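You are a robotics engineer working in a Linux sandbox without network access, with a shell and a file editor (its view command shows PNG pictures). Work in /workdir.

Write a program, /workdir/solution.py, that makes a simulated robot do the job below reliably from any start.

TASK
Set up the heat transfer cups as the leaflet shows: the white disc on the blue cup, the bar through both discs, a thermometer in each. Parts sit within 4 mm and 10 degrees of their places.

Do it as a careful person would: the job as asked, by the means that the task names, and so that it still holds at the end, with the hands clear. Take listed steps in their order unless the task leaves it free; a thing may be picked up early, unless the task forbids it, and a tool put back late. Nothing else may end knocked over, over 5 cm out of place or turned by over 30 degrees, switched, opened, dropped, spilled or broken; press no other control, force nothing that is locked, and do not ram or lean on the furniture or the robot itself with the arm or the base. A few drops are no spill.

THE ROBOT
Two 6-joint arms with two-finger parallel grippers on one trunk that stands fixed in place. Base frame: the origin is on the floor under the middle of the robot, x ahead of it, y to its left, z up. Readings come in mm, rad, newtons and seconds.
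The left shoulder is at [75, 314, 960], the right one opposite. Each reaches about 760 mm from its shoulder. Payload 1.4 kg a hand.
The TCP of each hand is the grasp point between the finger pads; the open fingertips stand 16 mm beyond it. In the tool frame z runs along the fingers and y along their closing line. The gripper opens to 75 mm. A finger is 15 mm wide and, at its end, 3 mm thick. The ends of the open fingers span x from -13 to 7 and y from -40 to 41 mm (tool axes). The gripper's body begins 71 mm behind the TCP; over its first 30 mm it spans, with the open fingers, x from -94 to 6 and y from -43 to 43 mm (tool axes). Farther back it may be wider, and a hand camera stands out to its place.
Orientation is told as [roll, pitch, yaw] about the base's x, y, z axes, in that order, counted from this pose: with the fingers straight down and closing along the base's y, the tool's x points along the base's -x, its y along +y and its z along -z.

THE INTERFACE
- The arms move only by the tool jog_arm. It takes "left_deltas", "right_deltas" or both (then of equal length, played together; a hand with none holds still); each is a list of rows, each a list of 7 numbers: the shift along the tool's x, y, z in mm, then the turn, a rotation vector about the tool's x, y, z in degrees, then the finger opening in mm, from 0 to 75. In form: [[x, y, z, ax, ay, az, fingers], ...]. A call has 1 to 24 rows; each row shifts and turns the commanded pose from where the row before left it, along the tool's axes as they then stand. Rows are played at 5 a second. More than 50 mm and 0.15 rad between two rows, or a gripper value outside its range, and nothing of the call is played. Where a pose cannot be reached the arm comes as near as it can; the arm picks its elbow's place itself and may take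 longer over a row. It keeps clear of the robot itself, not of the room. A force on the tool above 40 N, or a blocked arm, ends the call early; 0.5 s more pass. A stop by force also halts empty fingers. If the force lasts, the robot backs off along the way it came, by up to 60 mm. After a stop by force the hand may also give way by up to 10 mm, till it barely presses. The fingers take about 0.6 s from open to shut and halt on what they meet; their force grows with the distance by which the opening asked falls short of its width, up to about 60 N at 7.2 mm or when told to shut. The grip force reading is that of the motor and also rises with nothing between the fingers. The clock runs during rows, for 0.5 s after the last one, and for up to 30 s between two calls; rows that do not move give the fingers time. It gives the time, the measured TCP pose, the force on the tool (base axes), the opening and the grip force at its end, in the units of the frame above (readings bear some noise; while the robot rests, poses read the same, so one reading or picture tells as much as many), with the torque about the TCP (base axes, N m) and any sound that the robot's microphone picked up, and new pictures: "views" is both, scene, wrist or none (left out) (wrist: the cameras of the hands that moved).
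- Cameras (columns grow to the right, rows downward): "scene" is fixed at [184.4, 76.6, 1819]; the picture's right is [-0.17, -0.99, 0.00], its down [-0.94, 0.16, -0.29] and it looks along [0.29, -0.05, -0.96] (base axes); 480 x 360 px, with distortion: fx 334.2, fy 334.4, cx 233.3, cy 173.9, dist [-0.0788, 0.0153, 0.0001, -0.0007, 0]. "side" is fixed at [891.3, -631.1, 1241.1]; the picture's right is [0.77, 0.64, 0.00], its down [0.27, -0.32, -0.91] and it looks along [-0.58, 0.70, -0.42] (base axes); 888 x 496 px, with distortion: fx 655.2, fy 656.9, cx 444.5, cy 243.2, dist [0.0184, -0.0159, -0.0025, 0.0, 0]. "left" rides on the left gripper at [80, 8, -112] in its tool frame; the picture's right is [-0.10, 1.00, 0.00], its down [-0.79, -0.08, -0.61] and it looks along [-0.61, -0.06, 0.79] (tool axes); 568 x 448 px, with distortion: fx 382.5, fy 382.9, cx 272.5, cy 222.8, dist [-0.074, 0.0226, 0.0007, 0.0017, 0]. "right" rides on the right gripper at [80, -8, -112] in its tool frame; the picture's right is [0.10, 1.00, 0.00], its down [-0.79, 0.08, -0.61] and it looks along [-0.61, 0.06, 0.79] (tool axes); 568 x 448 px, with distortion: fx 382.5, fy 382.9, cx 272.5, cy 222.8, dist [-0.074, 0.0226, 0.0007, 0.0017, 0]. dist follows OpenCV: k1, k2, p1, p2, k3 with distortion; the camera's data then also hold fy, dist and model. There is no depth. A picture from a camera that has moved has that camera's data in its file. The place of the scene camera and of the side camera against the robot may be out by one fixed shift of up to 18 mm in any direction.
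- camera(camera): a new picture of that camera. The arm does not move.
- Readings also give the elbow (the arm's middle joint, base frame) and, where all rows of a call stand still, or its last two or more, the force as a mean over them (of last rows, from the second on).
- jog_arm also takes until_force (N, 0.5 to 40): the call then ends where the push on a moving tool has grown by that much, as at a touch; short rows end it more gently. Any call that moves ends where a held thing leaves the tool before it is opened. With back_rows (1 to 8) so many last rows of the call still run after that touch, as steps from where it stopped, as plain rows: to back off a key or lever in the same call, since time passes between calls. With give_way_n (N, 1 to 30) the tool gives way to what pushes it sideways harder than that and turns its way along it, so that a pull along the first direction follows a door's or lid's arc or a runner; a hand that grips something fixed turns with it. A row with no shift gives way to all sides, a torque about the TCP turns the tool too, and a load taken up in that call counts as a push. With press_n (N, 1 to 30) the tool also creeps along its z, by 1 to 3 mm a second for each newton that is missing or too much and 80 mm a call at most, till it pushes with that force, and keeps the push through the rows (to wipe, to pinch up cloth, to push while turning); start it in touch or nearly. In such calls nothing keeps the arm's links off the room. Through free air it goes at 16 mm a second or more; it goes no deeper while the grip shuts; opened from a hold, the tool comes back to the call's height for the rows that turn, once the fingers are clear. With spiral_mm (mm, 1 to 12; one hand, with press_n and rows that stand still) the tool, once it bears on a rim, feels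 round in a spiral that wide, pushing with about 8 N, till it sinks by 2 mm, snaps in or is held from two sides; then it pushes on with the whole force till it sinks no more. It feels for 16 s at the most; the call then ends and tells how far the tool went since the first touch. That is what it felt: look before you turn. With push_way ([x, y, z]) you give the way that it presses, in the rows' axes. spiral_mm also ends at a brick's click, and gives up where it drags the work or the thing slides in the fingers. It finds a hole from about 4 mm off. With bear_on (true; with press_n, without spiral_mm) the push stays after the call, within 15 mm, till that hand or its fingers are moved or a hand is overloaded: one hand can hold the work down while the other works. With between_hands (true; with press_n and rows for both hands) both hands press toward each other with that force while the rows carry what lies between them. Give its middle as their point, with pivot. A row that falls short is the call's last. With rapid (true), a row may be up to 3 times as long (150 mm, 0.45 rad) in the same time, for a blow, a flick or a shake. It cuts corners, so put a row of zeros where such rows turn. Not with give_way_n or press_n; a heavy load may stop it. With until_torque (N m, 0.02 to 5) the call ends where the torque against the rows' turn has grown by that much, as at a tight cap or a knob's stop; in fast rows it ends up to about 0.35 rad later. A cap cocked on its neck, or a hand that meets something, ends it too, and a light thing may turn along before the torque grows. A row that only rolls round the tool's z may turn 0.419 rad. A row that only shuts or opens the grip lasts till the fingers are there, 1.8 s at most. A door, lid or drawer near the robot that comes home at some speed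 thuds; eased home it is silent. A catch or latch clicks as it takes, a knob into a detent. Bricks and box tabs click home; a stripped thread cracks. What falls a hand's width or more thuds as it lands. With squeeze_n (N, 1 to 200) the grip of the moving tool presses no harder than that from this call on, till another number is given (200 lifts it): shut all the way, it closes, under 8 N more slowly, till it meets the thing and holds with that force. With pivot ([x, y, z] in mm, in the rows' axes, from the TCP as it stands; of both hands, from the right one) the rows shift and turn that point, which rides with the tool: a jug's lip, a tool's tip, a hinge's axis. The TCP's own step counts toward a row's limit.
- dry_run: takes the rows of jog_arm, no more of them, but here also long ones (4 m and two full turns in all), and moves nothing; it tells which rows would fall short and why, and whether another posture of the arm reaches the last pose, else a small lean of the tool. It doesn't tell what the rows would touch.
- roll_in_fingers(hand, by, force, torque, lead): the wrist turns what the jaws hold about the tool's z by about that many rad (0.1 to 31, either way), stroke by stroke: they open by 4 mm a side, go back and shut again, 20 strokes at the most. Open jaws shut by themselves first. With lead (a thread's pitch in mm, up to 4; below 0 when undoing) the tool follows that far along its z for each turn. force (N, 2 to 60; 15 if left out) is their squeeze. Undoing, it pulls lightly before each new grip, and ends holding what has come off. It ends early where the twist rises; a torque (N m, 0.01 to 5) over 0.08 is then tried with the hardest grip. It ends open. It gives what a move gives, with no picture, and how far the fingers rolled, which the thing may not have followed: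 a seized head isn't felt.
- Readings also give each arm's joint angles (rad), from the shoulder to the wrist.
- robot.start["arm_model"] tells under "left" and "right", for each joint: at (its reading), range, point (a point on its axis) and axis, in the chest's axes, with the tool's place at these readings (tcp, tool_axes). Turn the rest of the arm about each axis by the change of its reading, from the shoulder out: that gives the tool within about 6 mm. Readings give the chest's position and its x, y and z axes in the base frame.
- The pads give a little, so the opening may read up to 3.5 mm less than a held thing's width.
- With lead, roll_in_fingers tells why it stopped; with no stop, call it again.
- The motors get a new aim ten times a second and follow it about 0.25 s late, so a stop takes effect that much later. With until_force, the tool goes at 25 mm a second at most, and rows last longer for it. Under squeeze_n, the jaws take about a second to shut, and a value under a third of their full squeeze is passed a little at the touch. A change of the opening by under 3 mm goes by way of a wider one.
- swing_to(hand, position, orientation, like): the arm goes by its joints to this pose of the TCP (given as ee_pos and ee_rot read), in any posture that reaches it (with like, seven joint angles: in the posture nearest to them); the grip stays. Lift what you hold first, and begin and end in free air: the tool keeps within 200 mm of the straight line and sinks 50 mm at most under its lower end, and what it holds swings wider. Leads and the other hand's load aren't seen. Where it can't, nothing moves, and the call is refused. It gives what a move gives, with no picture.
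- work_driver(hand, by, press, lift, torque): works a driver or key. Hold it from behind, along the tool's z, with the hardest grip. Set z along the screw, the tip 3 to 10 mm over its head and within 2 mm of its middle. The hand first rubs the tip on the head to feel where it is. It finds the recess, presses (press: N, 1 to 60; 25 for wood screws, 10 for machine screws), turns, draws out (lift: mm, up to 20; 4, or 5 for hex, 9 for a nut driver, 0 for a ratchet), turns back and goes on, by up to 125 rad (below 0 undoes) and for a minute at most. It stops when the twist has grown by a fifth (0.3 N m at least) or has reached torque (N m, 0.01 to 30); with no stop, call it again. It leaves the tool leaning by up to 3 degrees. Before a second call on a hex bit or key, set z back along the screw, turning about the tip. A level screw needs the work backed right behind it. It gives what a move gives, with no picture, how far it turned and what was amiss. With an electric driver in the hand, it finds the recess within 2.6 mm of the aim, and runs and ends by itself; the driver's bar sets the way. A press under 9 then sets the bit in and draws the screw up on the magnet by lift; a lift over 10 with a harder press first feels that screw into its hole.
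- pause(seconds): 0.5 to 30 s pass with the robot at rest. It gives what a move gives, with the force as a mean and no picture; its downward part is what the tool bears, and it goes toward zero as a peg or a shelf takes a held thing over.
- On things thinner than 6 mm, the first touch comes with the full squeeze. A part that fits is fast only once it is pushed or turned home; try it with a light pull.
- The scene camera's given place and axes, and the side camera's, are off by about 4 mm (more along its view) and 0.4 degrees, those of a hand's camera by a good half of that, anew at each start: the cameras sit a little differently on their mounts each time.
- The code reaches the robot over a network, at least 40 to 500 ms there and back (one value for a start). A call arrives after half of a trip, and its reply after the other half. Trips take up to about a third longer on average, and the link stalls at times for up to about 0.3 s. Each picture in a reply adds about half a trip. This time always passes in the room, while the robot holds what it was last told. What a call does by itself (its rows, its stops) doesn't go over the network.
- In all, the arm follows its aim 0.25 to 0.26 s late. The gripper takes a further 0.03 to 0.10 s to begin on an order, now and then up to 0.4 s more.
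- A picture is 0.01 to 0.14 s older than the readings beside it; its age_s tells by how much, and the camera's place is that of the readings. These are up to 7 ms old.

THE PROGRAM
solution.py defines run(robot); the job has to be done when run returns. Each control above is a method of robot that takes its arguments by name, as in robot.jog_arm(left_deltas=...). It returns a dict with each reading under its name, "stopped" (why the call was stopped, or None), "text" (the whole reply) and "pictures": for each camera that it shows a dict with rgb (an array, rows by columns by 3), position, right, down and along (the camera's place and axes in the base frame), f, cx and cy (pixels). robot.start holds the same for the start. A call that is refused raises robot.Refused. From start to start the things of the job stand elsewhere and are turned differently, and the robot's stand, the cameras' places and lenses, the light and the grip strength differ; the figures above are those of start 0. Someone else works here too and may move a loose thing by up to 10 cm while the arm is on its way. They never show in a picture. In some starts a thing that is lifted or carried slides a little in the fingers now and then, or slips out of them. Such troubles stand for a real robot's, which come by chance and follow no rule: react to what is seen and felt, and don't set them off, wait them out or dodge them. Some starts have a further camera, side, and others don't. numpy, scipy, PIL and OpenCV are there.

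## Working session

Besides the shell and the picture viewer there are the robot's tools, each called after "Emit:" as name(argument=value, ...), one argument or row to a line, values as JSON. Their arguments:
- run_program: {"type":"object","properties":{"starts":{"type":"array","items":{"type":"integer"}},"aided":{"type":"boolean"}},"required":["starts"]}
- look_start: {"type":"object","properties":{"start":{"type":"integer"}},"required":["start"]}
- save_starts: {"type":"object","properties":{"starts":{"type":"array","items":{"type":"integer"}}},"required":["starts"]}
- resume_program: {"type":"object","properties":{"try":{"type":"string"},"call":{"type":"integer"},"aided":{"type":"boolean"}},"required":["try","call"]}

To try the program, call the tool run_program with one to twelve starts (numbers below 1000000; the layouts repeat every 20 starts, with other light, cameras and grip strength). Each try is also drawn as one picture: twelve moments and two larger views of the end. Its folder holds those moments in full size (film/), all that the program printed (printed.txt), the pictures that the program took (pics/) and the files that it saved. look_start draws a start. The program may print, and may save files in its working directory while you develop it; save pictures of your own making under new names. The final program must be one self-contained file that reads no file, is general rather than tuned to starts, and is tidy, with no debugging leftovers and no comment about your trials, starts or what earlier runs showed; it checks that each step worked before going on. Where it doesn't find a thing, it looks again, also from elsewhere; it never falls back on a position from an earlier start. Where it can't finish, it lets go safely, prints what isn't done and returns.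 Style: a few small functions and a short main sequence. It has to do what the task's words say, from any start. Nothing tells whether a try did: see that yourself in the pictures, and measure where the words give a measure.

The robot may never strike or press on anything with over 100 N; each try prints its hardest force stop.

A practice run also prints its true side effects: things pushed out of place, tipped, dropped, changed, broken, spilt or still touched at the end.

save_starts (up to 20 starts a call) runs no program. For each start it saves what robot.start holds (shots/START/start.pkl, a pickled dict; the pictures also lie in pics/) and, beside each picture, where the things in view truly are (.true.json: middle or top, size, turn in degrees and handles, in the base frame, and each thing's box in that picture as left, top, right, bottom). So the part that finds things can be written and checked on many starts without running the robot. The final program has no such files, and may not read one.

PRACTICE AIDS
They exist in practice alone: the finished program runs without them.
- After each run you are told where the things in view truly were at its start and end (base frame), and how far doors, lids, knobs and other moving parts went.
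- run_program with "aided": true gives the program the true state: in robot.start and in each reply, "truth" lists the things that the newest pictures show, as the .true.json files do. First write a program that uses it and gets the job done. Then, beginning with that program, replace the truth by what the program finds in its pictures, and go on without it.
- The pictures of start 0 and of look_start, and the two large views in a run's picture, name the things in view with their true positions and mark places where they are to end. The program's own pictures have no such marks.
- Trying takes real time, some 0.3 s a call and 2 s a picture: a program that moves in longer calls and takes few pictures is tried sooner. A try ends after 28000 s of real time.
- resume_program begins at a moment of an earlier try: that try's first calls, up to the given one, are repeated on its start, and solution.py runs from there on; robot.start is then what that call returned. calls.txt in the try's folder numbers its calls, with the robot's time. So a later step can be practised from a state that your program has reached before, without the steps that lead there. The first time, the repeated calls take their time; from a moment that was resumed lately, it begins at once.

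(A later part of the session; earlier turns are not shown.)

```bash
cd /workdir && cat src/f_survey.py src/g_room.py
```

```text
# ---------------------------------------------------------------- finding things by colour

def ring(radius, height, count=12):
    return radius * circle(Z, count + 0.5, 2 * np.pi) + height * Z


def patch(xs, ys, height):
    return np.array([(x, y, height) for x in xs for y in ys], float)


def border(half_x, half_y, height):
    return np.vstack([patch(np.linspace(-0.8, 0.8, 5) * half_x, (-half_y, half_y), height),
                      patch((-half_x, half_x), np.linspace(-0.7, 0.7, 4) * half_y, height)])


def leaflet_face(xs, shares):
    return np.array([(x, -96 + 190 * share, 265 * share) for x in xs for share in shares])


# Ranges of log brightness and of log red over blue, both against the table top.
TONES = {"table": (-0.4, 0.18, -0.12, 0.15), "wood": (-0.45, 0.5, 0.6, 1.3), "white": (0.3, 2, -0.15, 0.3),
         "black": (-5, -0.85, -0.35, 0.3), "blue": (-1.2, 0.2, -4, -0.45), "rim": (0.1, 1, -0.35, -0.02),
         "pale": (0.15, 2, -0.02, 0.3), "shade": (-1.6, -0.3, -0.4, 0.3), "dim": (-1.6, 0, -0.6, 0.3)}
# For each kind: the turn after which it looks the same again, and groups of points with their tone.
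COLOURS = {
    "leaflet": (2 * np.pi, [(leaflet_face(np.linspace(-195, 195, 9), (0.03, 0.45, 0.85)), "white"),
                            (leaflet_face((-203, 203), np.linspace(0.1, 0.95, 6)), "white"),
                            (patch(np.linspace(-200, 200, 9), [-112], 0), "table"),
                            (leaflet_face((-226, 226), np.linspace(0.05, 0.6, 5)), "table")]),
    "holder": (np.pi, [(border(102, 40, 25), "wood"), (patch((-12, 0, 12), (-20, 20), 25), "wood"), (border(124, 62, 10), "table")]),
    "stand": (np.pi, [(border(56, 22, 30), "wood"), (patch((-22, -11, 0, 11, 22), (-5, 5), 125), "white"),
                      (border(76, 42, 15), "table")]),
    "block": (np.pi, [(border(22, 49, 45), "wood"), (patch([0], (-12, 0, 12), 45), "wood"), (border(46, 73, 25), "table")]),
    "blue cup": (0, [(ring(23, 70), "blue"), (ring(19, 25), "blue"), (ring(8, 75), "dim"), (ring(46, 40), "table")]),
    "white disc": (0, [(ring(22, 20), "white"), (ring(40, 15), "table")]),
    "black disc": (0, [(ring(22, 20), "black"), (ring(8, 20), "black"), (ring(42, 15), "table")]),
    "sleeve": (0, [(ring(27.5, 60), "rim"), (ring(15, 60), "shade"), (ring(48, 35), "table")]),
    "white cup": (0, [(ring(22.5, 75), "pale"), (ring(9, 75), "dim"), (ring(46, 40), "table")]),
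}
ENOUGH = {"blue cup": 0.7, "sleeve": 1.09, "white cup": 1.05, "white disc": 1.1}
CELL = 2.5
AREA = np.arange(40, 1100, CELL), np.arange(-800, 850, CELL)


class Plan:
    """A picture seen as maps of the table top, one for each height and tone."""

    def __init__(self, picture):
        self.picture, self.layers, self.maps = picture, {}, {}
        rgb = np.log(cv2.GaussianBlur(picture.rgb, (0, 0), 0.5) + 6)
        self.tones = np.dstack([rgb.mean(2), rgb[..., 0] - rgb[..., 2]])
        self.tones[picture.covered] = np.nan
        middle = self.layer(0)[70:260, 150:500].reshape(-1, 2)
        counts, *bins = np.histogram2d(*middle[np.isfinite(middle[:, 0])].T, (np.arange(4, 5.6, 0.04), np.arange(-0.5, 0.5, 0.02)))
        peak = np.unravel_index(cv2.GaussianBlur(counts, (0, 0), 1.5).argmax(), counts.shape)
        self.table = np.array([edges[i:i + 2].mean() for edges, i in zip(bins, peak)], np.float32)

    def layer(self, height):
        if height not in self.layers:
            grid = np.stack(np.broadcast_arrays(AREA[0][::4, None], AREA[1][::4], TABLE + height), -1)
            pixels = self.picture.project(apply(inv(self.picture.camera.pose()), grid)).astype(np.float32)
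            pixels = cv2.warpAffine(pixels, 4.0 * np.eye(2, 3), (len(AREA[1]), len(AREA[0])), borderMode=cv2.BORDER_REPLICATE)
            self.layers[height] = cv2.remap(self.tones, pixels, None, cv2.INTER_LINEAR, borderValue=(np.nan,) * 4)
        return self.layers[height]

    def tone_map(self, tone, height):
        if (tone, height) not in self.maps:
            values, limits = np.moveaxis(self.layer(height) - self.table, 2, 0), np.reshape(TONES[tone], (2, 2)).tolist()
            outside = sum(((v - v.clip(*limit)) / soft) ** 2 for v, limit, soft in zip(values, limits, (0.12, 0.08)))
            self.maps[tone, height] = np.pad(np.nan_to_num(np.exp(-outside), nan=0.35), 120, constant_values=0.35)
        return self.maps[tone, height]

    def scores(self, groups, turn):
        rows, columns, total = len(AREA[0]), len(AREA[1]), 1.0
        for points, tone in groups:
            cells = np.round(points @ turn.T / (CELL, CELL, 5)).astype(int) + (120, 120, 0)
            fit = sum(self.tone_map(tone, 5 * z)[x:x + rows, y:y + columns] for x, y, z in cells) / len(cells)
            total = total * (0.1 + 0.9 * fit)
        return total ** (1 / len(groups))

    def candidates(self, kind, count=5):
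        """The best places for a kind of thing, as (score, pose)."""
        period, groups = COLOURS[kind]
        yaws = np.arange(0, period or 0.01, 6 * DEG)
        best, which = 0.0, 0
        for i, yaw in enumerate(yaws):
            score = self.scores(groups, about(Z, yaw))
            best, which = np.maximum(best, score), np.where(score > best, i, which)
        found = []
        for _ in range(count):
            x, y = np.unravel_index(best.argmax(), best.shape)
            found.append((best[x, y], upright(AREA[0][x], AREA[1][y], TABLE, yaws[which[x, y]])))
            best[max(x - 18, 0):x + 19, max(y - 18, 0):y + 19] = 0
        return found


NOWHERE = upright(0, 0, -3000)


def spot(world, picture, thing):
    """Looks for a thing all over a picture, by its colours and then its edges."""
    sigma, trials = standing(60, 10 if COLOURS[thing.kind][0] else 0), []
    former = thing.local
    world.settle(thing, None, former, sigma)
    others = world.solids()
    for score, place in Plan(picture).candidates(thing.kind):
        if score > 0.45 and distance(place[:3, 3] + 10 * Z, others) > 15:
            thing.local = place = place @ upright(0, 0, 0, np.pi * (COLOURS[thing.kind][0] == np.pi and place[:, 0] @ former[:, 0] < 0))
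            match = Match(world, picture, world.family(thing)).refine((4, 3, 2, 2))
            trials.append((score + 0.6 * match.worth(), place, match))
            dev("trial", thing, score, match)
    score, place, match = max(trials, key=lambda trial: trial[0], default=(0, NOWHERE, None))
    found = score > ENOUGH.get(thing.kind, 1.0)
    thing.local = place if found else former
    if found:
        world.accept(match)
        world.loosen(thing, sigma / 25)
        picture.cover(thing.solids())
    return found


# How a part lies on the table: its turn, and the height of its middle.
LYING = {"sleeve": (about(Y, 90 * DEG), 30.05), "white cup": (about(Y, 90 * DEG), 24.6), "blue cup": (about(Y, 90 * DEG), 24.6),
         "bar": (about(Y, 87.4 * DEG) @ about(Z, 90 * DEG), 10.2), "thermometer": (about(Y, 88.9 * DEG), 5.4)}


def is_lying(part):
    return tilt_of(part.pose()) > 45 * DEG


def postures(kind, x, y):
    """The poses in which a fallen part may have come to rest at a place."""
    turn, height = LYING[kind]
    lying = upright(x, y, TABLE + height, np.arange(0, 360, 15) * DEG) @ pose(turn) @ pose(place=-MIDDLES[kind])
    return [*lying, upright(x, y, TABLE)]


def odd_places(picture, near):
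    """The places near a point at which something unknown seems to lie on the table."""
    odd = np.float32(Plan(picture).tone_map("table", 15)[120:-120, 120:-120] < 0.2)
    away = np.hypot(AREA[0][:, None] - near[0], AREA[1] - near[1])
    odd, places = np.minimum(cv2.GaussianBlur(odd, (0, 0), 20 / CELL), 0.3) ** 0.5 * np.exp(-away / 130), []
    for _ in range(4):
        x, y = np.unravel_index(odd.argmax(), odd.shape)
        places.append((AREA[0][x], AREA[1][y]))
        odd[max(x - 30, 0):x + 31, max(y - 30, 0):y + 31] = 0
    return places


def seek(world, picture, part, places, reach):
    """Fits a part to a picture by its edges alone, starting from each of these poses; tells whether it is there."""
    trials = []
    for place in places:
        world.settle(part, None, place, standing(reach, 7), level_axes(part.kind, place))
        match = world.search(picture, [part])
        trials.append((match.evidence(), part.pose(match.state)))
    evidence, place = max(trials, key=lambda trial: trial[0])
    dev("seek", part, trials)
    world.settle(part, None, place, standing(5, 3), level_axes(part.kind, place))
    if evidence > 15 and world.see(picture, [part]):
        return True
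    part.local = NOWHERE
    return False


# ---------------------------------------------------------------- the room that an arm needs

# Balls that fill an arm, as link, x, y, z and radius; those of a finger are counted from its pad.
ARM_BALLS = np.array([(1, 0, 0, 150, 36), (1, 0, 0, 205, 38), (1, 0, 0, 264, 48)]
                     + [(2, x, 0, 60, 42) for x in (0, 60, 120, 180, 245)]
                     + [(3, 35, 0, 15, 42), (3, 74, 0, 55, 48), (4, 10, 0, 0, 42), (6, 45, 0, -120, 13)])
CAMERA_BALLS = {"left": (6, 89, 9, -124, 19), "right": (6, 89, -9, -124, 19)}
PALM_BALLS = np.array([(6, -44, 0, -120, 40)] + [(6, x, y, -84, 25) for x in (-74, -44, -14) for y in (-32, 0, 32)])
FINGER_BALLS = np.array([(6, -9, 2, 12, 4), (6, 3, 2, 12, 4), (6, -8, 3, 1, 7), (6, 2, 3, 1, 7), (6, -6, 6, -15, 14),
                         (6, -10, 10, -36, 19), (6, -35, 8, -48, 18), (6, -8, 12, -60, 19), (6, -55, 8, -60, 17), (6, -82, 6, -62, 14)])
STAND_SOLIDS = solids_of([Box((-140, -435, 780), (166, 435, 858)), Tube((-60, 0, 850), (-60, 0, 1800), 35)]
                         + [Tube(base - 110 * Z, base + 35 * Z, 45) for base in BASES.values()])
BALL_FACES = unit(np.array([n for n in np.indices((3, 3, 3)).reshape(3, -1).T - 1.0 if 1 <= n @ n <= 2]))


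def skin(parts):
    """Points spread over the outside of a thing."""
    halves = [np.split(part.corners, 2) for part in parts if part.corners is not None]
    return np.vstack([np.linspace(low, high, 2 + int(np.linalg.norm(high[0] - low[0]) / 30))[:, ::1 + len(low) // 8].reshape(-1, 3)
                      for low, high in halves])


def balls_of(side, opening, load=()):
    """The balls of a whole arm; load: points of what it holds, in the tool's frame."""
    fingers = [(FINGER_BALLS + (0, 0, opening / 2, 0, 0)) * (1, 1, sign, 1, 1) for sign in (1, -1)]
    return np.vstack([ARM_BALLS, CAMERA_BALLS[side], PALM_BALLS, *fingers] + [(6, *point, 0) for point in load])


def ball_centres(side, angles, balls):
    frames = np.stack(links(side, angles), -3)[..., balls[:, 0].astype(int), :3, :]
    return np.einsum("...bij,bj->...bi", frames[..., :3], balls[:, 1:4]) + frames[..., 3]


def arm_solids(side, angles, opening):
    balls = np.vstack([ARM_BALLS, CAMERA_BALLS[side]])
    reach = ball_centres(side, angles, balls) @ BALL_FACES.T + balls[:, 4:]
    planes = np.dstack([np.broadcast_to(BALL_FACES, reach.shape + (3,)), -reach])
    return np.concatenate([moved_solids(forward(side, angles), hand_solids(opening)), planes])


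def distance(points, solids):
    """How far points are at least from the nearest of the solids."""
    columns = np.c_[points.reshape(-1, 3), np.ones(points.size // 3)].T.astype(np.float32)
    gaps = np.full(columns.shape[1], 1e3, np.float32)
    for solid in solids.astype(np.float32):
        np.minimum(gaps, (solid @ columns).max(0), out=gaps)
    return gaps.reshape(points.shape[:-1])


def clearance(side, angles, balls, solids):
    """The least gap between the arm and the table or the solids, for each posture."""
    centres = ball_centres(side, angles, balls)
    return (np.minimum(distance(centres, solids), centres[..., 2] - TABLE) - balls[:, 4]).min(-1)


def short_of(value, enough, scale):
    return (np.maximum(enough - value, 0) / scale) ** 2


def strain(angles):
    """A cost that grows near the joints' limits and is infinite beyond them."""
    room, elbow = slack(angles), np.nan_to_num(angles[..., 2])
    cost = short_of(room, 0.4, 0.2) + short_of(room, 0.16, 0.04) + short_of(elbow, 1, 0.4) + short_of(elbow, 0.65, 0.08) + short_of(-elbow, -2.3, 0.2)
    return np.where(room > 0.04, cost, np.inf)


def bent_paths(start, goal, bends, count):
    """Joint paths with two arches added to the straight one; they are slow at both ends."""
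    share = (1 - np.cos(np.linspace(0, np.pi, count)))[:, None] / 2
    arch = np.sin(np.pi * share) ** 0.8
    return start + share * (goal - start) + arch * ((1 - share) * bends[..., None, 0, :] + share * bends[..., None, 1, :])


def find_path(side, start, goal, balls, solids, rng):
    """A short joint path that keeps well clear, by narrowing down random arches."""
    mean, sigma = np.zeros((2, 6)), np.array([0.25, 0.35, 0.35, 0.35, 0.25, 0.25]) * np.ones((2, 1))
    least = min(20, clearance(side, np.array([start, goal]), balls, solids).min()) - 4
    best, margin = mean, min(0.06, slack(start), slack(goal)) - 1e-6
    for turn in range(12):
        bends = np.concatenate([[best], mean + sigma * rng.normal(size=(50 if turn else 0, 2, 6))])
        paths = bent_paths(start, goal, bends, 22)
        gaps = clearance(side, paths, balls, solids)
        steps = np.linalg.norm(np.diff(paths, axis=1) * (400, 450, 350, 200, 200, 100), axis=2)
        squeeze = short_of(gaps, 45, 12) + 50 * np.maximum(margin - slack(paths), 0)
        costs = (steps * (1 + squeeze[:, 1:] + squeeze[:, :-1])).sum(1) + 200 * np.maximum(least + 3 - gaps, 0).sum(1)
        order = costs.argsort()
        best = bends[order[0]]
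        if turn:
            mean, sigma = bends[order[:8]].mean(0), 0.4 * sigma + 0.6 * bends[order[:8]].std(0)
        path = bent_paths(start, goal, best, 60)
        if clearance(side, path, balls, solids).min() >= (least if turn > 2 else 40) and slack(path).min() >= margin:
            return bent_paths(start, goal, best, 4 + int(steps[order[0]].sum() / 22))[1:]
    raise Trouble("no free way for the %s arm" % side)
```

```bash
cd /workdir && cat src/h_arm.py src/i_look.py
```

```text
# ---------------------------------------------------------------- moving an arm

FRICTION = np.array([0.22, 1.25, 0.85, 0.58, 0.5, 0.58]) * DEG
JITTER = np.array([0.08, 0.12, 0.15, 0.13, 0.15, 0.15]) * DEG
WIGGLE = np.vstack([1.3 * circle(Z, 1, 1), np.zeros(3)])
JOINT_SETS = np.indices((2,) * 6).reshape(6, -1).T[1:]
PARKING = {side: inverse(side, pose(hand_turn(sign * 80 * DEG, 15 * DEG), (110, sign * 585, 1040))) for side, sign in zip(SIDES, (1, -1))}


class Arm(Hand):
    """Moves an arm by its joints and learns how far each trails its command in either direction."""

    def __init__(self, world, robot, side):
        super().__init__(world, side, np.full(6, 2.2 * DEG))
        self.world, self.robot, self.reply = world, robot, robot.start
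        self.joints = self.command = read_joints(robot.start, side)
        self.lags, self.grip, self.load = np.array([-FRICTION, FRICTION]), 75.0, None
        mount = inv(self.pose()) @ camera_pose(robot.start["pictures"][side])
        self.camera = Frame(world, self, mount, spread(1.7, 0.25))

    def read(self, reply):
        joints = read_joints(reply, self.side)
        travel = np.abs(joints - self.joints)
        drift = 0.12 * np.linalg.norm(travel) + 0.003 * np.minimum(travel / DEG, 1)
        self.world.loosen(self, np.sqrt(drift) * DEG)
        self.reply, self.joints, self.opening = reply, joints, max(reply[self.side + "_opening"], 0)

    def play(self, commands=(), rest=3, **options):
        """Sends joint commands as rows, followed by rows that stand still."""
        stops = np.array([self.command, *commands])
        steps = inv(forward(self.side, stops[:-1])) @ forward(self.side, stops[1:]) if len(commands) else []
        counts = [1 + int(max(np.linalg.norm(step[:3, 3]) / 44, np.linalg.norm(rotvec(step)) / 0.125)) for step in steps]
        aims = np.vstack([stops[:1]] + [np.linspace(a, b, n + 1)[1:] for a, b, n in zip(stops, stops[1:], counts)] + [stops[-1:]] * rest)
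        for first in range(0, len(aims) - 1, 24):
            tools = forward(self.side, aims[first:first + 25])
            steps = inv(tools[:-1]) @ tools[1:]
            rows = np.c_[steps[:, :3, 3], rotvec(steps) / DEG, np.full(len(steps), self.grip)]
            self.read(self.robot.jog_arm(**{self.side + "_deltas": rows.tolist()}, **options))
            self.command = aims[first + len(rows)]
            if self.reply["stopped"] or "as far as the arm can" in self.reply["text"]:
                self.command = self.joints
                raise Trouble("the %s arm stopped: %s" % (self.side, self.reply["stopped"] or "out of reach"))

    def follow(self, path, rest=3, free=True):
        """Follows true joint angles, leading each joint by its friction; free: nothing is touched."""
        lag, at, way, commands = self.command - self.joints, self.joints, np.zeros(6), []
        for goal in np.array(path) - self.offsets:
            moves = np.abs(goal - at) > 0.07 * DEG
            way, at = np.where(moves, np.sign(goal - at), way), np.where(moves, goal, at)
            lag = np.where(moves, np.where(way > 0, self.lags[1], self.lags[0]), lag)
            commands.append(at + lag)
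        self.play(commands, rest)
        if free:
            error = np.abs(way) * np.clip(at - self.joints, -DEG, DEG)
            self.lags = self.lags + error * np.where([way < 0, way > 0], 0.6, 0.3)

    def reaches(self, tools):
        return slack(inverse(self.side, tools) - self.offsets) > 0.025

    def glide(self, goal, step=10, rest=3, free=True):
        """Moves the tool along a straight line."""
        offset = inv(self.pose()) @ goal
        count = 2 + int(max(np.linalg.norm(offset[:3, 3]), 250 * np.linalg.norm(rotvec(offset))) / step)
        tools = between(self.pose(), goal, count)
        if not self.reaches(tools).all():
            raise Trouble("a place is out of the %s arm's reach" % self.side)
        self.follow(inverse(self.side, tools), rest, free)

    def rates(self, frame):
        """The twist that each joint gives to a frame on the tool, in that frame's axes."""
        return adjoint(inv(self.pose() @ frame)) @ joint_twists(self.side, self.angles())

    def trim(self, goal, frame, weights, tolerance, tries):
        """Corrects the pose of a frame on the tool; as joints stick and slip, as few as possible are turned.

        An error along the shoulder's own arc counts little. Gives the number of corrections."""
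        for count in range(tries):
            offset, rates = inv(self.pose() @ frame) @ goal, self.rates(frame)
            arc, upward = unit(weights * rates[:, 1]), np.where(rates[2] < -20, -1, 1)
            metric = (np.eye(6) - 0.72 * np.outer(arc, arc)) * weights
            rates, miss = metric @ rates, metric @ np.r_[offset[:3, 3], rotvec(offset)]
            dev("trim", self, miss)
            if np.linalg.norm(miss) < tolerance:
                return count
            sets = rates * JOINT_SETS[:, None]
            turns = np.linalg.solve(sets.swapaxes(1, 2) @ sets + 150 * np.eye(6), (miss @ sets)[..., None])[..., 0]
            best = np.argmin(((turns @ rates.T - miss) ** 2).sum(1) + 0.6 * ((sets * JITTER) ** 2).sum((1, 2)))
            end, run_up = self.angles() + turns[best], 0.6 * DEG * upward * JOINT_SETS[best]
            self.follow([end + run_up, end + run_up, end + run_up / 2, end], rest=1)
        return tries

    def sink(self, frame, depth, wiggle):
        """Lowers a frame on the tool by the shoulder alone; if asked, other joints wiggle it meanwhile."""
        rates = self.rates(frame)[:3]
        turns = (WIGGLE if wiggle else WIGGLE[-1:]) @ np.linalg.pinv(rates * (1, 0, 1, 1, 0, 0), 0.15).T
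        self.follow(self.angles() + turns - np.eye(6)[1] * depth / rates[2, 1], rest=2, free=False)

    def relax(self):
        """Commands each joint to where it is, so that it neither pushes nor is about to slip."""
        self.play([self.joints + self.lags.mean(0)], rest=0)

    def balls(self):
        load = apply(self.load.local, skin(SHAPES[self.load.kind])) if self.load else ()
        return balls_of(self.side, self.opening, load)

    def travel(self, goal):
        """Goes round all obstacles to these joint angles."""
        solids = self.world.solids(but=[self, self.load])
        self.follow(find_path(self.side, self.angles(), goal, self.balls(), solids, self.world.rng), rest=4)

    def park(self):
        if np.abs(self.angles() - PARKING[self.side]).max() > 0.2:
            self.travel(PARKING[self.side])

    def fingers(self, opening, squeeze=30):
        self.grip = float(min(opening, 75))
        self.play(rest=6, squeeze_n=squeeze)

    def picture(self):
        self.play(rest=1, views="wrist")
        picture = Picture(self.reply["pictures"][self.side], self.camera)
        picture.cover(moved_solids(self.pose(), hand_solids(self.opening)))
        return picture


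# ---------------------------------------------------------------- looking

SIGHT = np.array([-0.47, 0, 0.883])
VIEWS = np.array([(azimuth * DEG, dip * DEG, scale) for azimuth in range(0, 360, 12) for dip in (15, 27, 39, 51, 63, 75)
                  for scale in (1, 1.2, 1.5, 1.9, 2.3)])
SWEEP = [(450, 250), (450, -250), (300, 0), (600, 0), (280, 420), (280, -380), (620, 380), (650, -330), (480, 560), (480, -540)]

KIT = ("leaflet", "holder", "stand", "block", "blue cup", "white disc", "black disc", "sleeve", "sleeve", "white cup",
       "bar", "thermometer", "thermometer")
PLAY = {"bar": spread((0.7, 0.7, 0.3), (1.5, 0.2, 0.7)), "thermometer": spread((0.6, 0.6, 0.4), (1.8, 1.8, 0))}


class Seat:
    """Where a part goes: depth mm down openings, each a thing and a point on it; facing: a frame and a turn."""

    def __init__(self, openings, depth, facing=None, posture=np.eye(4)):
        self.openings, self.depth, self.facing, self.posture, self.spin = openings, depth, facing, posture, 0.0
        self.base = openings[0][0]

    def pose(self, height=0.0):
        points = np.array([thing.point(point) for thing, point in self.openings])
        along = points[-1] - points[0]
        yaw = yaw_of(self.facing[0].pose()) + self.facing[1] if self.facing else np.arctan2(along[1], along[0])
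        return upright(*points.mean(0) + (height - self.depth) * Z, yaw + self.spin) @ self.posture


class Bench:
    """The robot and what it knows of the kit."""

    def __init__(self, robot):
        self.robot, self.world = robot, World()
        self.arms = [Arm(self.world, robot, side) for side in SIDES]
        self.scene = Frame(self.world, None, camera_pose(robot.start["pictures"]["scene"]), spread(9, 0.4))
        self.table = Frame(self.world, None, upright(0, 0, TABLE), np.zeros(6))
        self.things = [Frame(self.world, None, NOWHERE, np.zeros(6), kind) for kind in KIT]
        self.holder, stand, block = self.find("holder", "stand", "block")
        self.racks = [Seat([(stand, (x, 0, HEIGHTS["stand"])) for x in (-LEG, LEG)], HEIGHTS["stand"] - RACK_FLOOR)]
        self.racks += [Seat([(block, (0, y, HEIGHTS["block"]))], HEIGHTS["block"] - RACK_FLOOR) for y in (BLOCK_HOLE, -BLOCK_HOLE)]
        self.seats = dict(zip(self.find("bar", "thermometer"), self.racks))
        self.missing, self.fallen, self.turned, self.places = set(), set(), set(), []
        self.reseat()

    def find(self, *kinds):
        return [thing for kind in kinds for thing in self.things if thing.kind == kind]

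    def other(self, arm):
        return self.arms[1 - self.arms.index(arm)]

    def nearest_arm(self, point):
        return min(self.arms, key=lambda arm: np.linalg.norm(point - BASES[arm.side]))

    def around(self, point, radius):
        return [thing for thing in self.things if thing.kind != "leaflet" and np.linalg.norm((thing.point() - point)[:2]) < radius]

    def lose(self, part):
        """Notes that a part has fallen; it may no longer be upright."""
        self.world.settle(part, None, part.pose(), np.zeros(6))
        self.seats.pop(part, None)
        self.missing.add(part)
        self.fallen.update([part] if part.kind in LYING else [])

    def reseat(self):
        """Takes each seated part to be somewhere within its play again, as any touch may shift it."""
        self.world.loosen(self.holder, standing(0.3, 0.1))
        for part, seat in self.seats.items():
            place = upright(*seat.pose()[:3, 3], yaw_of(part.pose() if seat.facing else seat.pose()))
            play = PLAY.get(part.kind, spread((0.6, 0.6, 0.15), (0.3, 0.3, 2 * bool(seat.facing))))
            self.world.settle(part, seat.base, place, play, pose(place=0.7 * seat.depth * Z))


def vantage(bench, arm, points, span, dip, past=(), cost=lambda azimuth: 0, solids=None):
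    """Joint angles from which the hand camera sees the points, about span mm off and dip steep; None if there are none."""
    azimuths, dips, scales = VIEWS.T
    turns = hand_turn(azimuths, np.arccos(-SIGHT[0]) - dips)
    eyes = np.mean(points, axis=0) - span * scales[:, None] * (turns @ SIGHT)
    angles = inverse(arm.side, pose(turns, eyes - turns @ arm.camera.local[:3, 3]))
    costs = strain(angles - arm.offsets) + ((dips - dip) / (22 * DEG)) ** 2 + 3 * (scales - 1) + cost(azimuths)
    fit = np.isfinite(costs)
    angles, eyes, costs = angles[fit], eyes[fit], costs[fit]
    gaps = clearance(arm.side, angles, arm.balls(), bench.world.solids(but=[arm]) if solids is None else solids)
    costs += np.where(gaps > 24, short_of(gaps, 55, 15), np.inf) + 0.3 * np.abs(angles - arm.angles()).sum(1)
    costs += 12 * hidden(np.array(points), eyes[:, None], bench.world.solids(but=[arm, *past])).mean(1)
    return angles[costs.argmin()] if np.isfinite(costs).any() else None


def bearing(arm, point):
    """The direction in which a hand's camera sees a point."""
    sight = point - arm.camera.point()
    return np.arctan2(sight[1], sight[0])


def unlike(bearings):
    """A cost for looking again from one of these directions."""
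    return lambda azimuth: sum(4 * np.cos((azimuth - old) / 2) ** 16 for old in bearings)


def find_slot(bench, picture, disc):
    """Turns a disc's model until its slot and hole lie on those in the picture."""
    relative = inv(picture.camera.pose()) @ disc.pose()
    edges = np.vstack([rows for part in SHAPES[disc.kind][2:] for rows in part.edges(1000 * Z, 2.0)])
    angles, scores = np.arange(0, 360, 6) * DEG, []
    for angle in angles:
        pixels, normals = picture.outline(moved_edges(relative @ upright(0, 0, 0, angle), edges))
        inner, outer = (cv2.remap(picture.rgb, (pixels + k * normals)[None].astype(np.float32), None, cv2.INTER_LINEAR) for k in (2, -2))
        scores.append(np.tanh(np.log((outer.sum(2) + 9) / (inner.sum(2) + 9)) / 0.25).mean())
    best, scores = np.argmax(scores), np.array(scores)
    rival = scores[np.abs(wrap(angles - angles[best])) > 35 * DEG].max()
    dev("slot", disc, angles[best], scores[best], rival)
    if scores[best] < rival + 0.04:
        return False
    if disc not in bench.turned or abs(wrap(angles[best])) > 10 * DEG:
        bench.world.turn(disc, angles[best])
        bench.world.loosen(disc, spread(0, (0, 0, 5)))
        bench.turned.add(disc)
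    return True


def look(bench, arm, things):
    """Fits things to a new picture of a hand's camera, and notes those that are gone; gives the picture and those that fit."""
    world, picture, seen = bench.world, arm.picture(), []
    dev("before", bench, picture, things)
    for root in sorted({thing.root() for thing in things}, key=bench.things.index):
        found = world.see(picture, world.family(root))
        if found:
            bench.missing.discard(root)
        elif root.parent is None and len(Match(world, picture, [root]).visible_edges()[0]) > 70:
            bench.missing.add(root)
            dev("missing", root.kind)
        if found and "disc" in root.kind and root.parent is None:
            found = world.see(picture, found) if find_slot(bench, picture, root) else []
        seen += found
    dev("picture", bench, picture)
    return picture, seen


def inspect(bench, arm, thing, cost=lambda azimuth: 0):
    """Takes a hand to see a thing and its neighbours."""
    height = HEIGHTS[thing.kind]
    points = [thing.point(share * height * Z) for share in (0.3, 0.6, 1)]
    bench.other(arm).park()
    view = vantage(bench, arm, points, 210 + 0.5 * height, (35 if points[2][2] > TABLE + 100 else 55) * DEG, [thing, thing.parent], cost)
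    if view is None:
        raise Trouble("the %s hand finds no place from which to see the %s" % (arm.side, thing.kind))
    arm.travel(view)
    return look(bench, arm, bench.around(thing.point(), 170))


def overview(bench):
    """A picture of the scene camera with the arms out of the way."""
    for arm in bench.arms:
        arm.park()
    picture = Picture(bench.robot.camera(camera="scene")["pictures"]["scene"], bench.scene)
    picture.cover(bench.world.solids())
    return picture


def sweep(bench, places, span):
    """Yields those of the places on the table that a hand can see from above, each with its picture."""
    for place in places:
        point = bench.table.point((*place, 0))
        arm = bench.nearest_arm(point)
        bench.other(arm).park()
        view = vantage(bench, arm, [point], span, 60 * DEG)
        if view is not None:
            arm.travel(view)
            picture = look(bench, arm, bench.around(point, 250))[0]
            picture.cover(bench.world.solids(but=[arm]))
            yield place, picture


def find_standing(bench, things):
    """Finds things with the scene camera and, failing that, with the hands' cameras."""
    for _, picture in chain([(None, overview(bench))], sweep(bench, SWEEP, 420)):
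        bench.missing -= {thing for thing in things if thing in bench.missing and spot(bench.world, picture, thing)}
        dev("picture", bench, picture)
        if not bench.missing.intersection(things):
            return


def find_fallen(bench, part, near):
    """Finds a part that has fallen near a point; a cup or sleeve that lies is also seen end on, to tell its mouth."""
    for place, picture in sweep(bench, odd_places(overview(bench), near) + SWEEP, 330):
        found = seek(bench.world, picture, part, postures(part.kind, *place), 40)
        dev("picture", bench, picture)
        if found and part.kind not in PLAY and is_lying(part):
            axis, middle = part.pose()[:3, 2], pose(place=MIDDLES[part.kind])
            picture = inspect(bench, picture.camera.parent, part, lambda azimuth: 25 * np.sin(azimuth - np.arctan2(axis[1], axis[0])) ** 2)[0]
            found = seek(bench.world, picture, part, [part.pose(), part.pose() @ middle @ pose(about(Y, np.pi)) @ inv(middle)], 8)
            dev("picture", bench, picture)
        if found:
            return bench.missing.discard(part)


def survey(bench):
    """Finds the missing things."""
    places = {thing: thing.point() for thing in bench.things if thing in bench.missing}
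    for thing in places:
        thing.parent, thing.local = None, NOWHERE @ upright(0, 0, 0, yaw_of(thing.pose()))
    if set(places) - bench.fallen:
        find_standing(bench, [thing for thing in places if thing not in bench.fallen])
    for thing, place in places.items():
        if thing in bench.missing and thing.kind in LYING:
            bench.fallen.add(thing)
            find_fallen(bench, thing, place)
        if thing in bench.missing:
            raise Trouble("the %s is nowhere to be seen" % thing.kind)


def locate(bench, thing, arm=None):
    """Sees a thing from near by; where it is not found, it is looked for anew."""
    tried = []
    for _ in range(5):
        bench.reseat()
        hand = arm or bench.nearest_arm(thing.point())
        picture, seen = inspect(bench, hand, thing, unlike(tried))
        if thing in seen and not bench.missing:
            return picture
        tried.append(bearing(hand, thing.point()))
        if len(tried) % 2 == 0 and thing.root() not in seen:
            bench.missing.add(thing.root())
        if len(tried) == 4 and thing not in seen and thing.kind in HOLDS:
            bench.lose(thing)
        survey(bench)
    raise Trouble("the %s is not recognised" % thing.kind)


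def read_label(bench):
    """Sees the holder with both hands, and turns its model so that the red label is at -y; tells whether that worked."""
    holder, votes = bench.holder, []
    faces = [np.array([(x, y, 13) for x in np.linspace(-100, 100, 41)]) for y in (-49, 49)]
    for arm in 2 * bench.arms:
        picture, seen = inspect(bench, arm, holder, lambda azimuth: (1 + len(votes)) * np.cos(azimuth - yaw_of(holder.pose())) ** 2)
        if holder not in seen:
            picture = locate(bench, holder, arm)
        eye = (inv(holder.pose()) @ arm.camera.pose())[:3, 3]
        points = apply(holder.pose(), faces[int(eye[1] > 0)])
        colours = picture.colours(points[~hidden(points, arm.camera.point(), bench.world.solids(but=[arm, holder]))])
        plain = len(colours) > 8 and abs(eye[1]) > 49 + 0.15 * np.linalg.norm(eye)
        red = plain and np.mean(colours[:, 0] > 2.4 * colours[:, 1]) > 0.25
        dev("label", eye, colours)
        votes.append(plain * (1 + red) * (1 if red == (eye[1] < 0) else -1))
        if len(votes) > 1 and sum(votes):
            bench.world.turn(holder, np.pi * (sum(votes) < 0))
            return True
    return False


def get_bearings(bench):
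    """Finds the kit and gauges both arms against the holder; begins anew if the holder was moved meanwhile."""
    memory = bench.world.memory()
    for _ in range(3):
        bench.world.recall(memory)
        bench.missing, bench.turned = set(bench.things) - set(bench.seats), set()
        survey(bench)
        before = inv(bench.scene.pose()) @ bench.holder.pose()
        labelled = read_label(bench)
        bench.missing.add(bench.holder)
        survey(bench)
        change = inv(before) @ inv(bench.scene.pose()) @ bench.holder.pose()
        dev("change", change[:3, 3], yaw_of(change) / DEG)
        if labelled and np.linalg.norm(change[:2, 3]) < 7 and abs(change[1, 0]) < 3 * DEG:
            bench.places = [thing.point() for thing in bench.things[1:-3]]
            return
    raise Trouble("the holder's place and label cannot be made out")
```

```bash
cd /workdir && cat src/j_plan.py
```

```text
# ---------------------------------------------------------------- choosing a grip

# For each part: the height at which it is held, how deep in the fingers, and the least and most opening with it.
HOLDS = {"sleeve": (48, 2, 55, 64), "white cup": (68, 10, 44, 53), "blue cup": (68, 10, 44, 53), "white disc": (15, 10, 52.5, 62),
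         "black disc": (15, 10, 52.5, 62), "bar": (119, 4, 15, 30), "thermometer": (187, 2, 3.5, 11)}
YAWS, PITCHES = np.arange(0, 360, 6) * DEG, np.r_[-88:0:8, 0:90:4] * DEG
BAR_LEANS = np.array([(pitch, roll) for pitch in range(-48, 49, 8) for roll in range(-90, 91, 6)]) * DEG
STANDOFF, HOVER = 45, 22


def grips(part):
    """The ways to hold a part, as tool poses in its frame and their costs; the second axis runs round it."""
    height, depth = HOLDS[part.kind][:2]
    if part.kind == "bar":
        yaws, (pitches, rolls) = np.array([0, np.pi]), BAR_LEANS.T[..., None]
        costs = (pitches / 0.6) ** 2 + (rolls / 0.5) ** 2 + short_of(-np.abs(rolls), -1.05, 0.1) * (not is_lying(part))
    else:
        yaws, pitches, rolls = YAWS, PITCHES[:, None], 0.0
        costs = ((pitches - 0.28) / 0.5) ** 2
    tools = pose(hand_turn(yaws, pitches, rolls), height * Z) @ pose(place=(3, 0, -depth))
    if not is_lying(part):
        return tools, costs + 0 * yaws
    placed = part.pose() @ tools
    tips = apply(placed, patch((-13, 7), (-open_width(part.kind) / 2, open_width(part.kind) / 2), 16))[..., 2].min(-1)
    back = np.maximum(TABLE + 0.5 - tips, 0) / np.maximum(-placed[..., 2, 2], 0.1)
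    return tools @ pose(place=-back[..., None] * Z), np.where(depth + back < 15, costs / 4 + short_of(-back, -8, 1.5), np.inf)


def open_width(kind):
    return min(75, HOLDS[kind][3] + 22)


def effort(bench, arm, part, place, tools, rise):
    """The cost of each way to hold a part at a place, to rise with it and to leave it."""
    tools = place @ tools
    angles = inverse(arm.side, np.array([tools, tools @ pose(place=-STANDOFF * Z), shifted(tools, rise * Z)]))
    costs = strain(angles - arm.offsets).max(0)
    fit = np.isfinite(costs)
    own = moved_solids(place, SOLIDS[part.kind][:2 if part.kind == "bar" else 0])
    balls, solids = balls_of(arm.side, open_width(part.kind)), np.concatenate([bench.world.solids(but=[part, *bench.arms]), own])
    tips = balls[:, 4] < 15
    gaps = np.minimum(clearance(arm.side, angles[:, fit], balls[~tips], solids), 4 * clearance(arm.side, angles[:, fit], balls[tips], solids)).min(0)
    costs[fit] += np.where(gaps > -2, short_of(gaps, 24, 10) + short_of(gaps, 9, 2), np.inf)
    return costs


def rise_of(part):
    """How far a part is lifted to come clear of what it stands in."""
    rim = part.parent.point(HEIGHTS[part.parent.kind] * Z)[2] if part.parent else TABLE
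    return 12 + max(rim - part.point()[2], 50 if is_lying(part) else 10)


def seat_effort(bench, arm, part, seat, tools):
    seat.spin = 0.0
    return effort(bench, arm, part, seat.pose(), tools, seat.depth + HOVER + 5)


def free_spots(bench, part):
    """Empty spots on the table, within the area that the kit took up; the handiest come first."""
    pairs = np.array(bench.places)[bench.world.rng.integers(len(bench.places), size=(300, 2))]
    spots = pairs[:, 0] + bench.world.rng.random((300, 1)) * (pairs[:, 1] - pairs[:, 0])
    gaps = np.min([distance(spots + height * Z, bench.world.solids(but=[part, *bench.arms])) for height in (15, 90)], axis=0)
    return sorted(spots[gaps > 62, :2], key=lambda point: np.linalg.norm(point - (380, 0)))[:60:6]


def standing_stops(bench, part):
    """Empty places where a part can stand for a while."""
    if part.kind not in PLAY:
        return [Seat([(bench.table, (*place, 0))], 0) for place in free_spots(bench, part)]
    holes = [Seat([(disc, HOLE)], CUP_FLOOR) for disc in bench.seats if "disc" in disc.kind]
    stops = bench.racks[:1] if part.kind == "bar" else bench.racks[1:] + holes
    return [stop for stop in stops if all(thing.kind != part.kind for thing in bench.around(stop.pose()[:3, 3], 12) if thing in bench.seats)]


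def lying_stops(bench, part):
    """Places where a lying part can be laid down again, pointing another way."""
    middle, solids = part.point(MIDDLES[part.kind])[:2], bench.world.solids(but=[part, *bench.arms])
    stops = [Seat([(bench.table, (*place, 0))], 0, (bench.table, yaw), shifted(part.pose(), (*-middle, -TABLE)))
             for place in [middle] + free_spots(bench, part)[::2] for yaw in np.arange(0, 360, 45) * DEG]
    return [stop for stop in stops if distance(apply(stop.pose(), skin(SHAPES[part.kind])), solids).min() > 15]


def plan_move(bench, part, seat, spurned):
    """The arm and grip that take a part to its seat, or else to a stop on the way: (arm, grip, seat)."""
    def efforts(place):
        return np.array([seat_effort(bench, arm, part, place, tools) for arm in bench.arms])

    def spun(cost):
        return cost if seat.facing else cost.min(2, keepdims=True)

    def least():
        return min(options, key=lambda option: option[0].min())

    tools, costs = grips(part)
    taking = costs + [effort(bench, arm, part, part.pose(), tools, rise_of(part) + 5) for arm in bench.arms]
    for arm, approach in spurned:
        taking[bench.arms.index(arm)] += 6 * np.maximum((part.pose() @ tools)[..., :3, 2] @ approach, 0) ** 30
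    seating = spun(efforts(seat))
    options, onward = [(taking + seating, seat, 0)], seating
    for stop in standing_stops(bench, part) if least()[0].min() > 6 else ():
        there = efforts(stop)
        for steps in range(0, len(YAWS), 2) if seat.facing else [0]:
            turned = np.roll(there, -steps, 2)
            rest = spun(turned) + 5 + (0 if is_lying(part) else (costs + turned + seating).min())
            options.append((taking + rest, stop, steps))
            onward = np.minimum(onward, rest)
    for stop in lying_stops(bench, part) if is_lying(part) and least()[0].min() > 20 else ():
        there = efforts(stop)
        options.append((taking + there + 10 + (costs + there + onward).min(), stop, 0))
    total, target, steps = least()
    if not np.isfinite(total.min()):
        raise Trouble("the %s is out of reach" % part.kind)
    if seat.facing and target is not seat:
        target.facing = bench.table, YAWS[steps]
    hand, *grip = np.unravel_index(total.argmin(), total.shape)
    dev("plan", part, bench.arms[hand], tools[tuple(grip)], total.min(), target is seat)
    return bench.arms[hand], tools[tuple(grip)], target


def choose_spin(bench, arm, part, seat):
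    """Picks the turn about the upright in which a held part is best put down; gives its cost."""
    spins = np.radians([0] if seat.facing else [0, 180] if part.kind == "bar" else range(0, 360, 5))
    tools = upright(0, 0, 0, spins) @ inv(part.local)
    costs = seat_effort(bench, arm, part, seat, tools)
    costs += np.nan_to_num(inverse(arm.side, seat.pose() @ tools)[:, 4:] ** 2).sum(1)
    seat.spin = spins[costs.argmin()]
    return costs.min()
```

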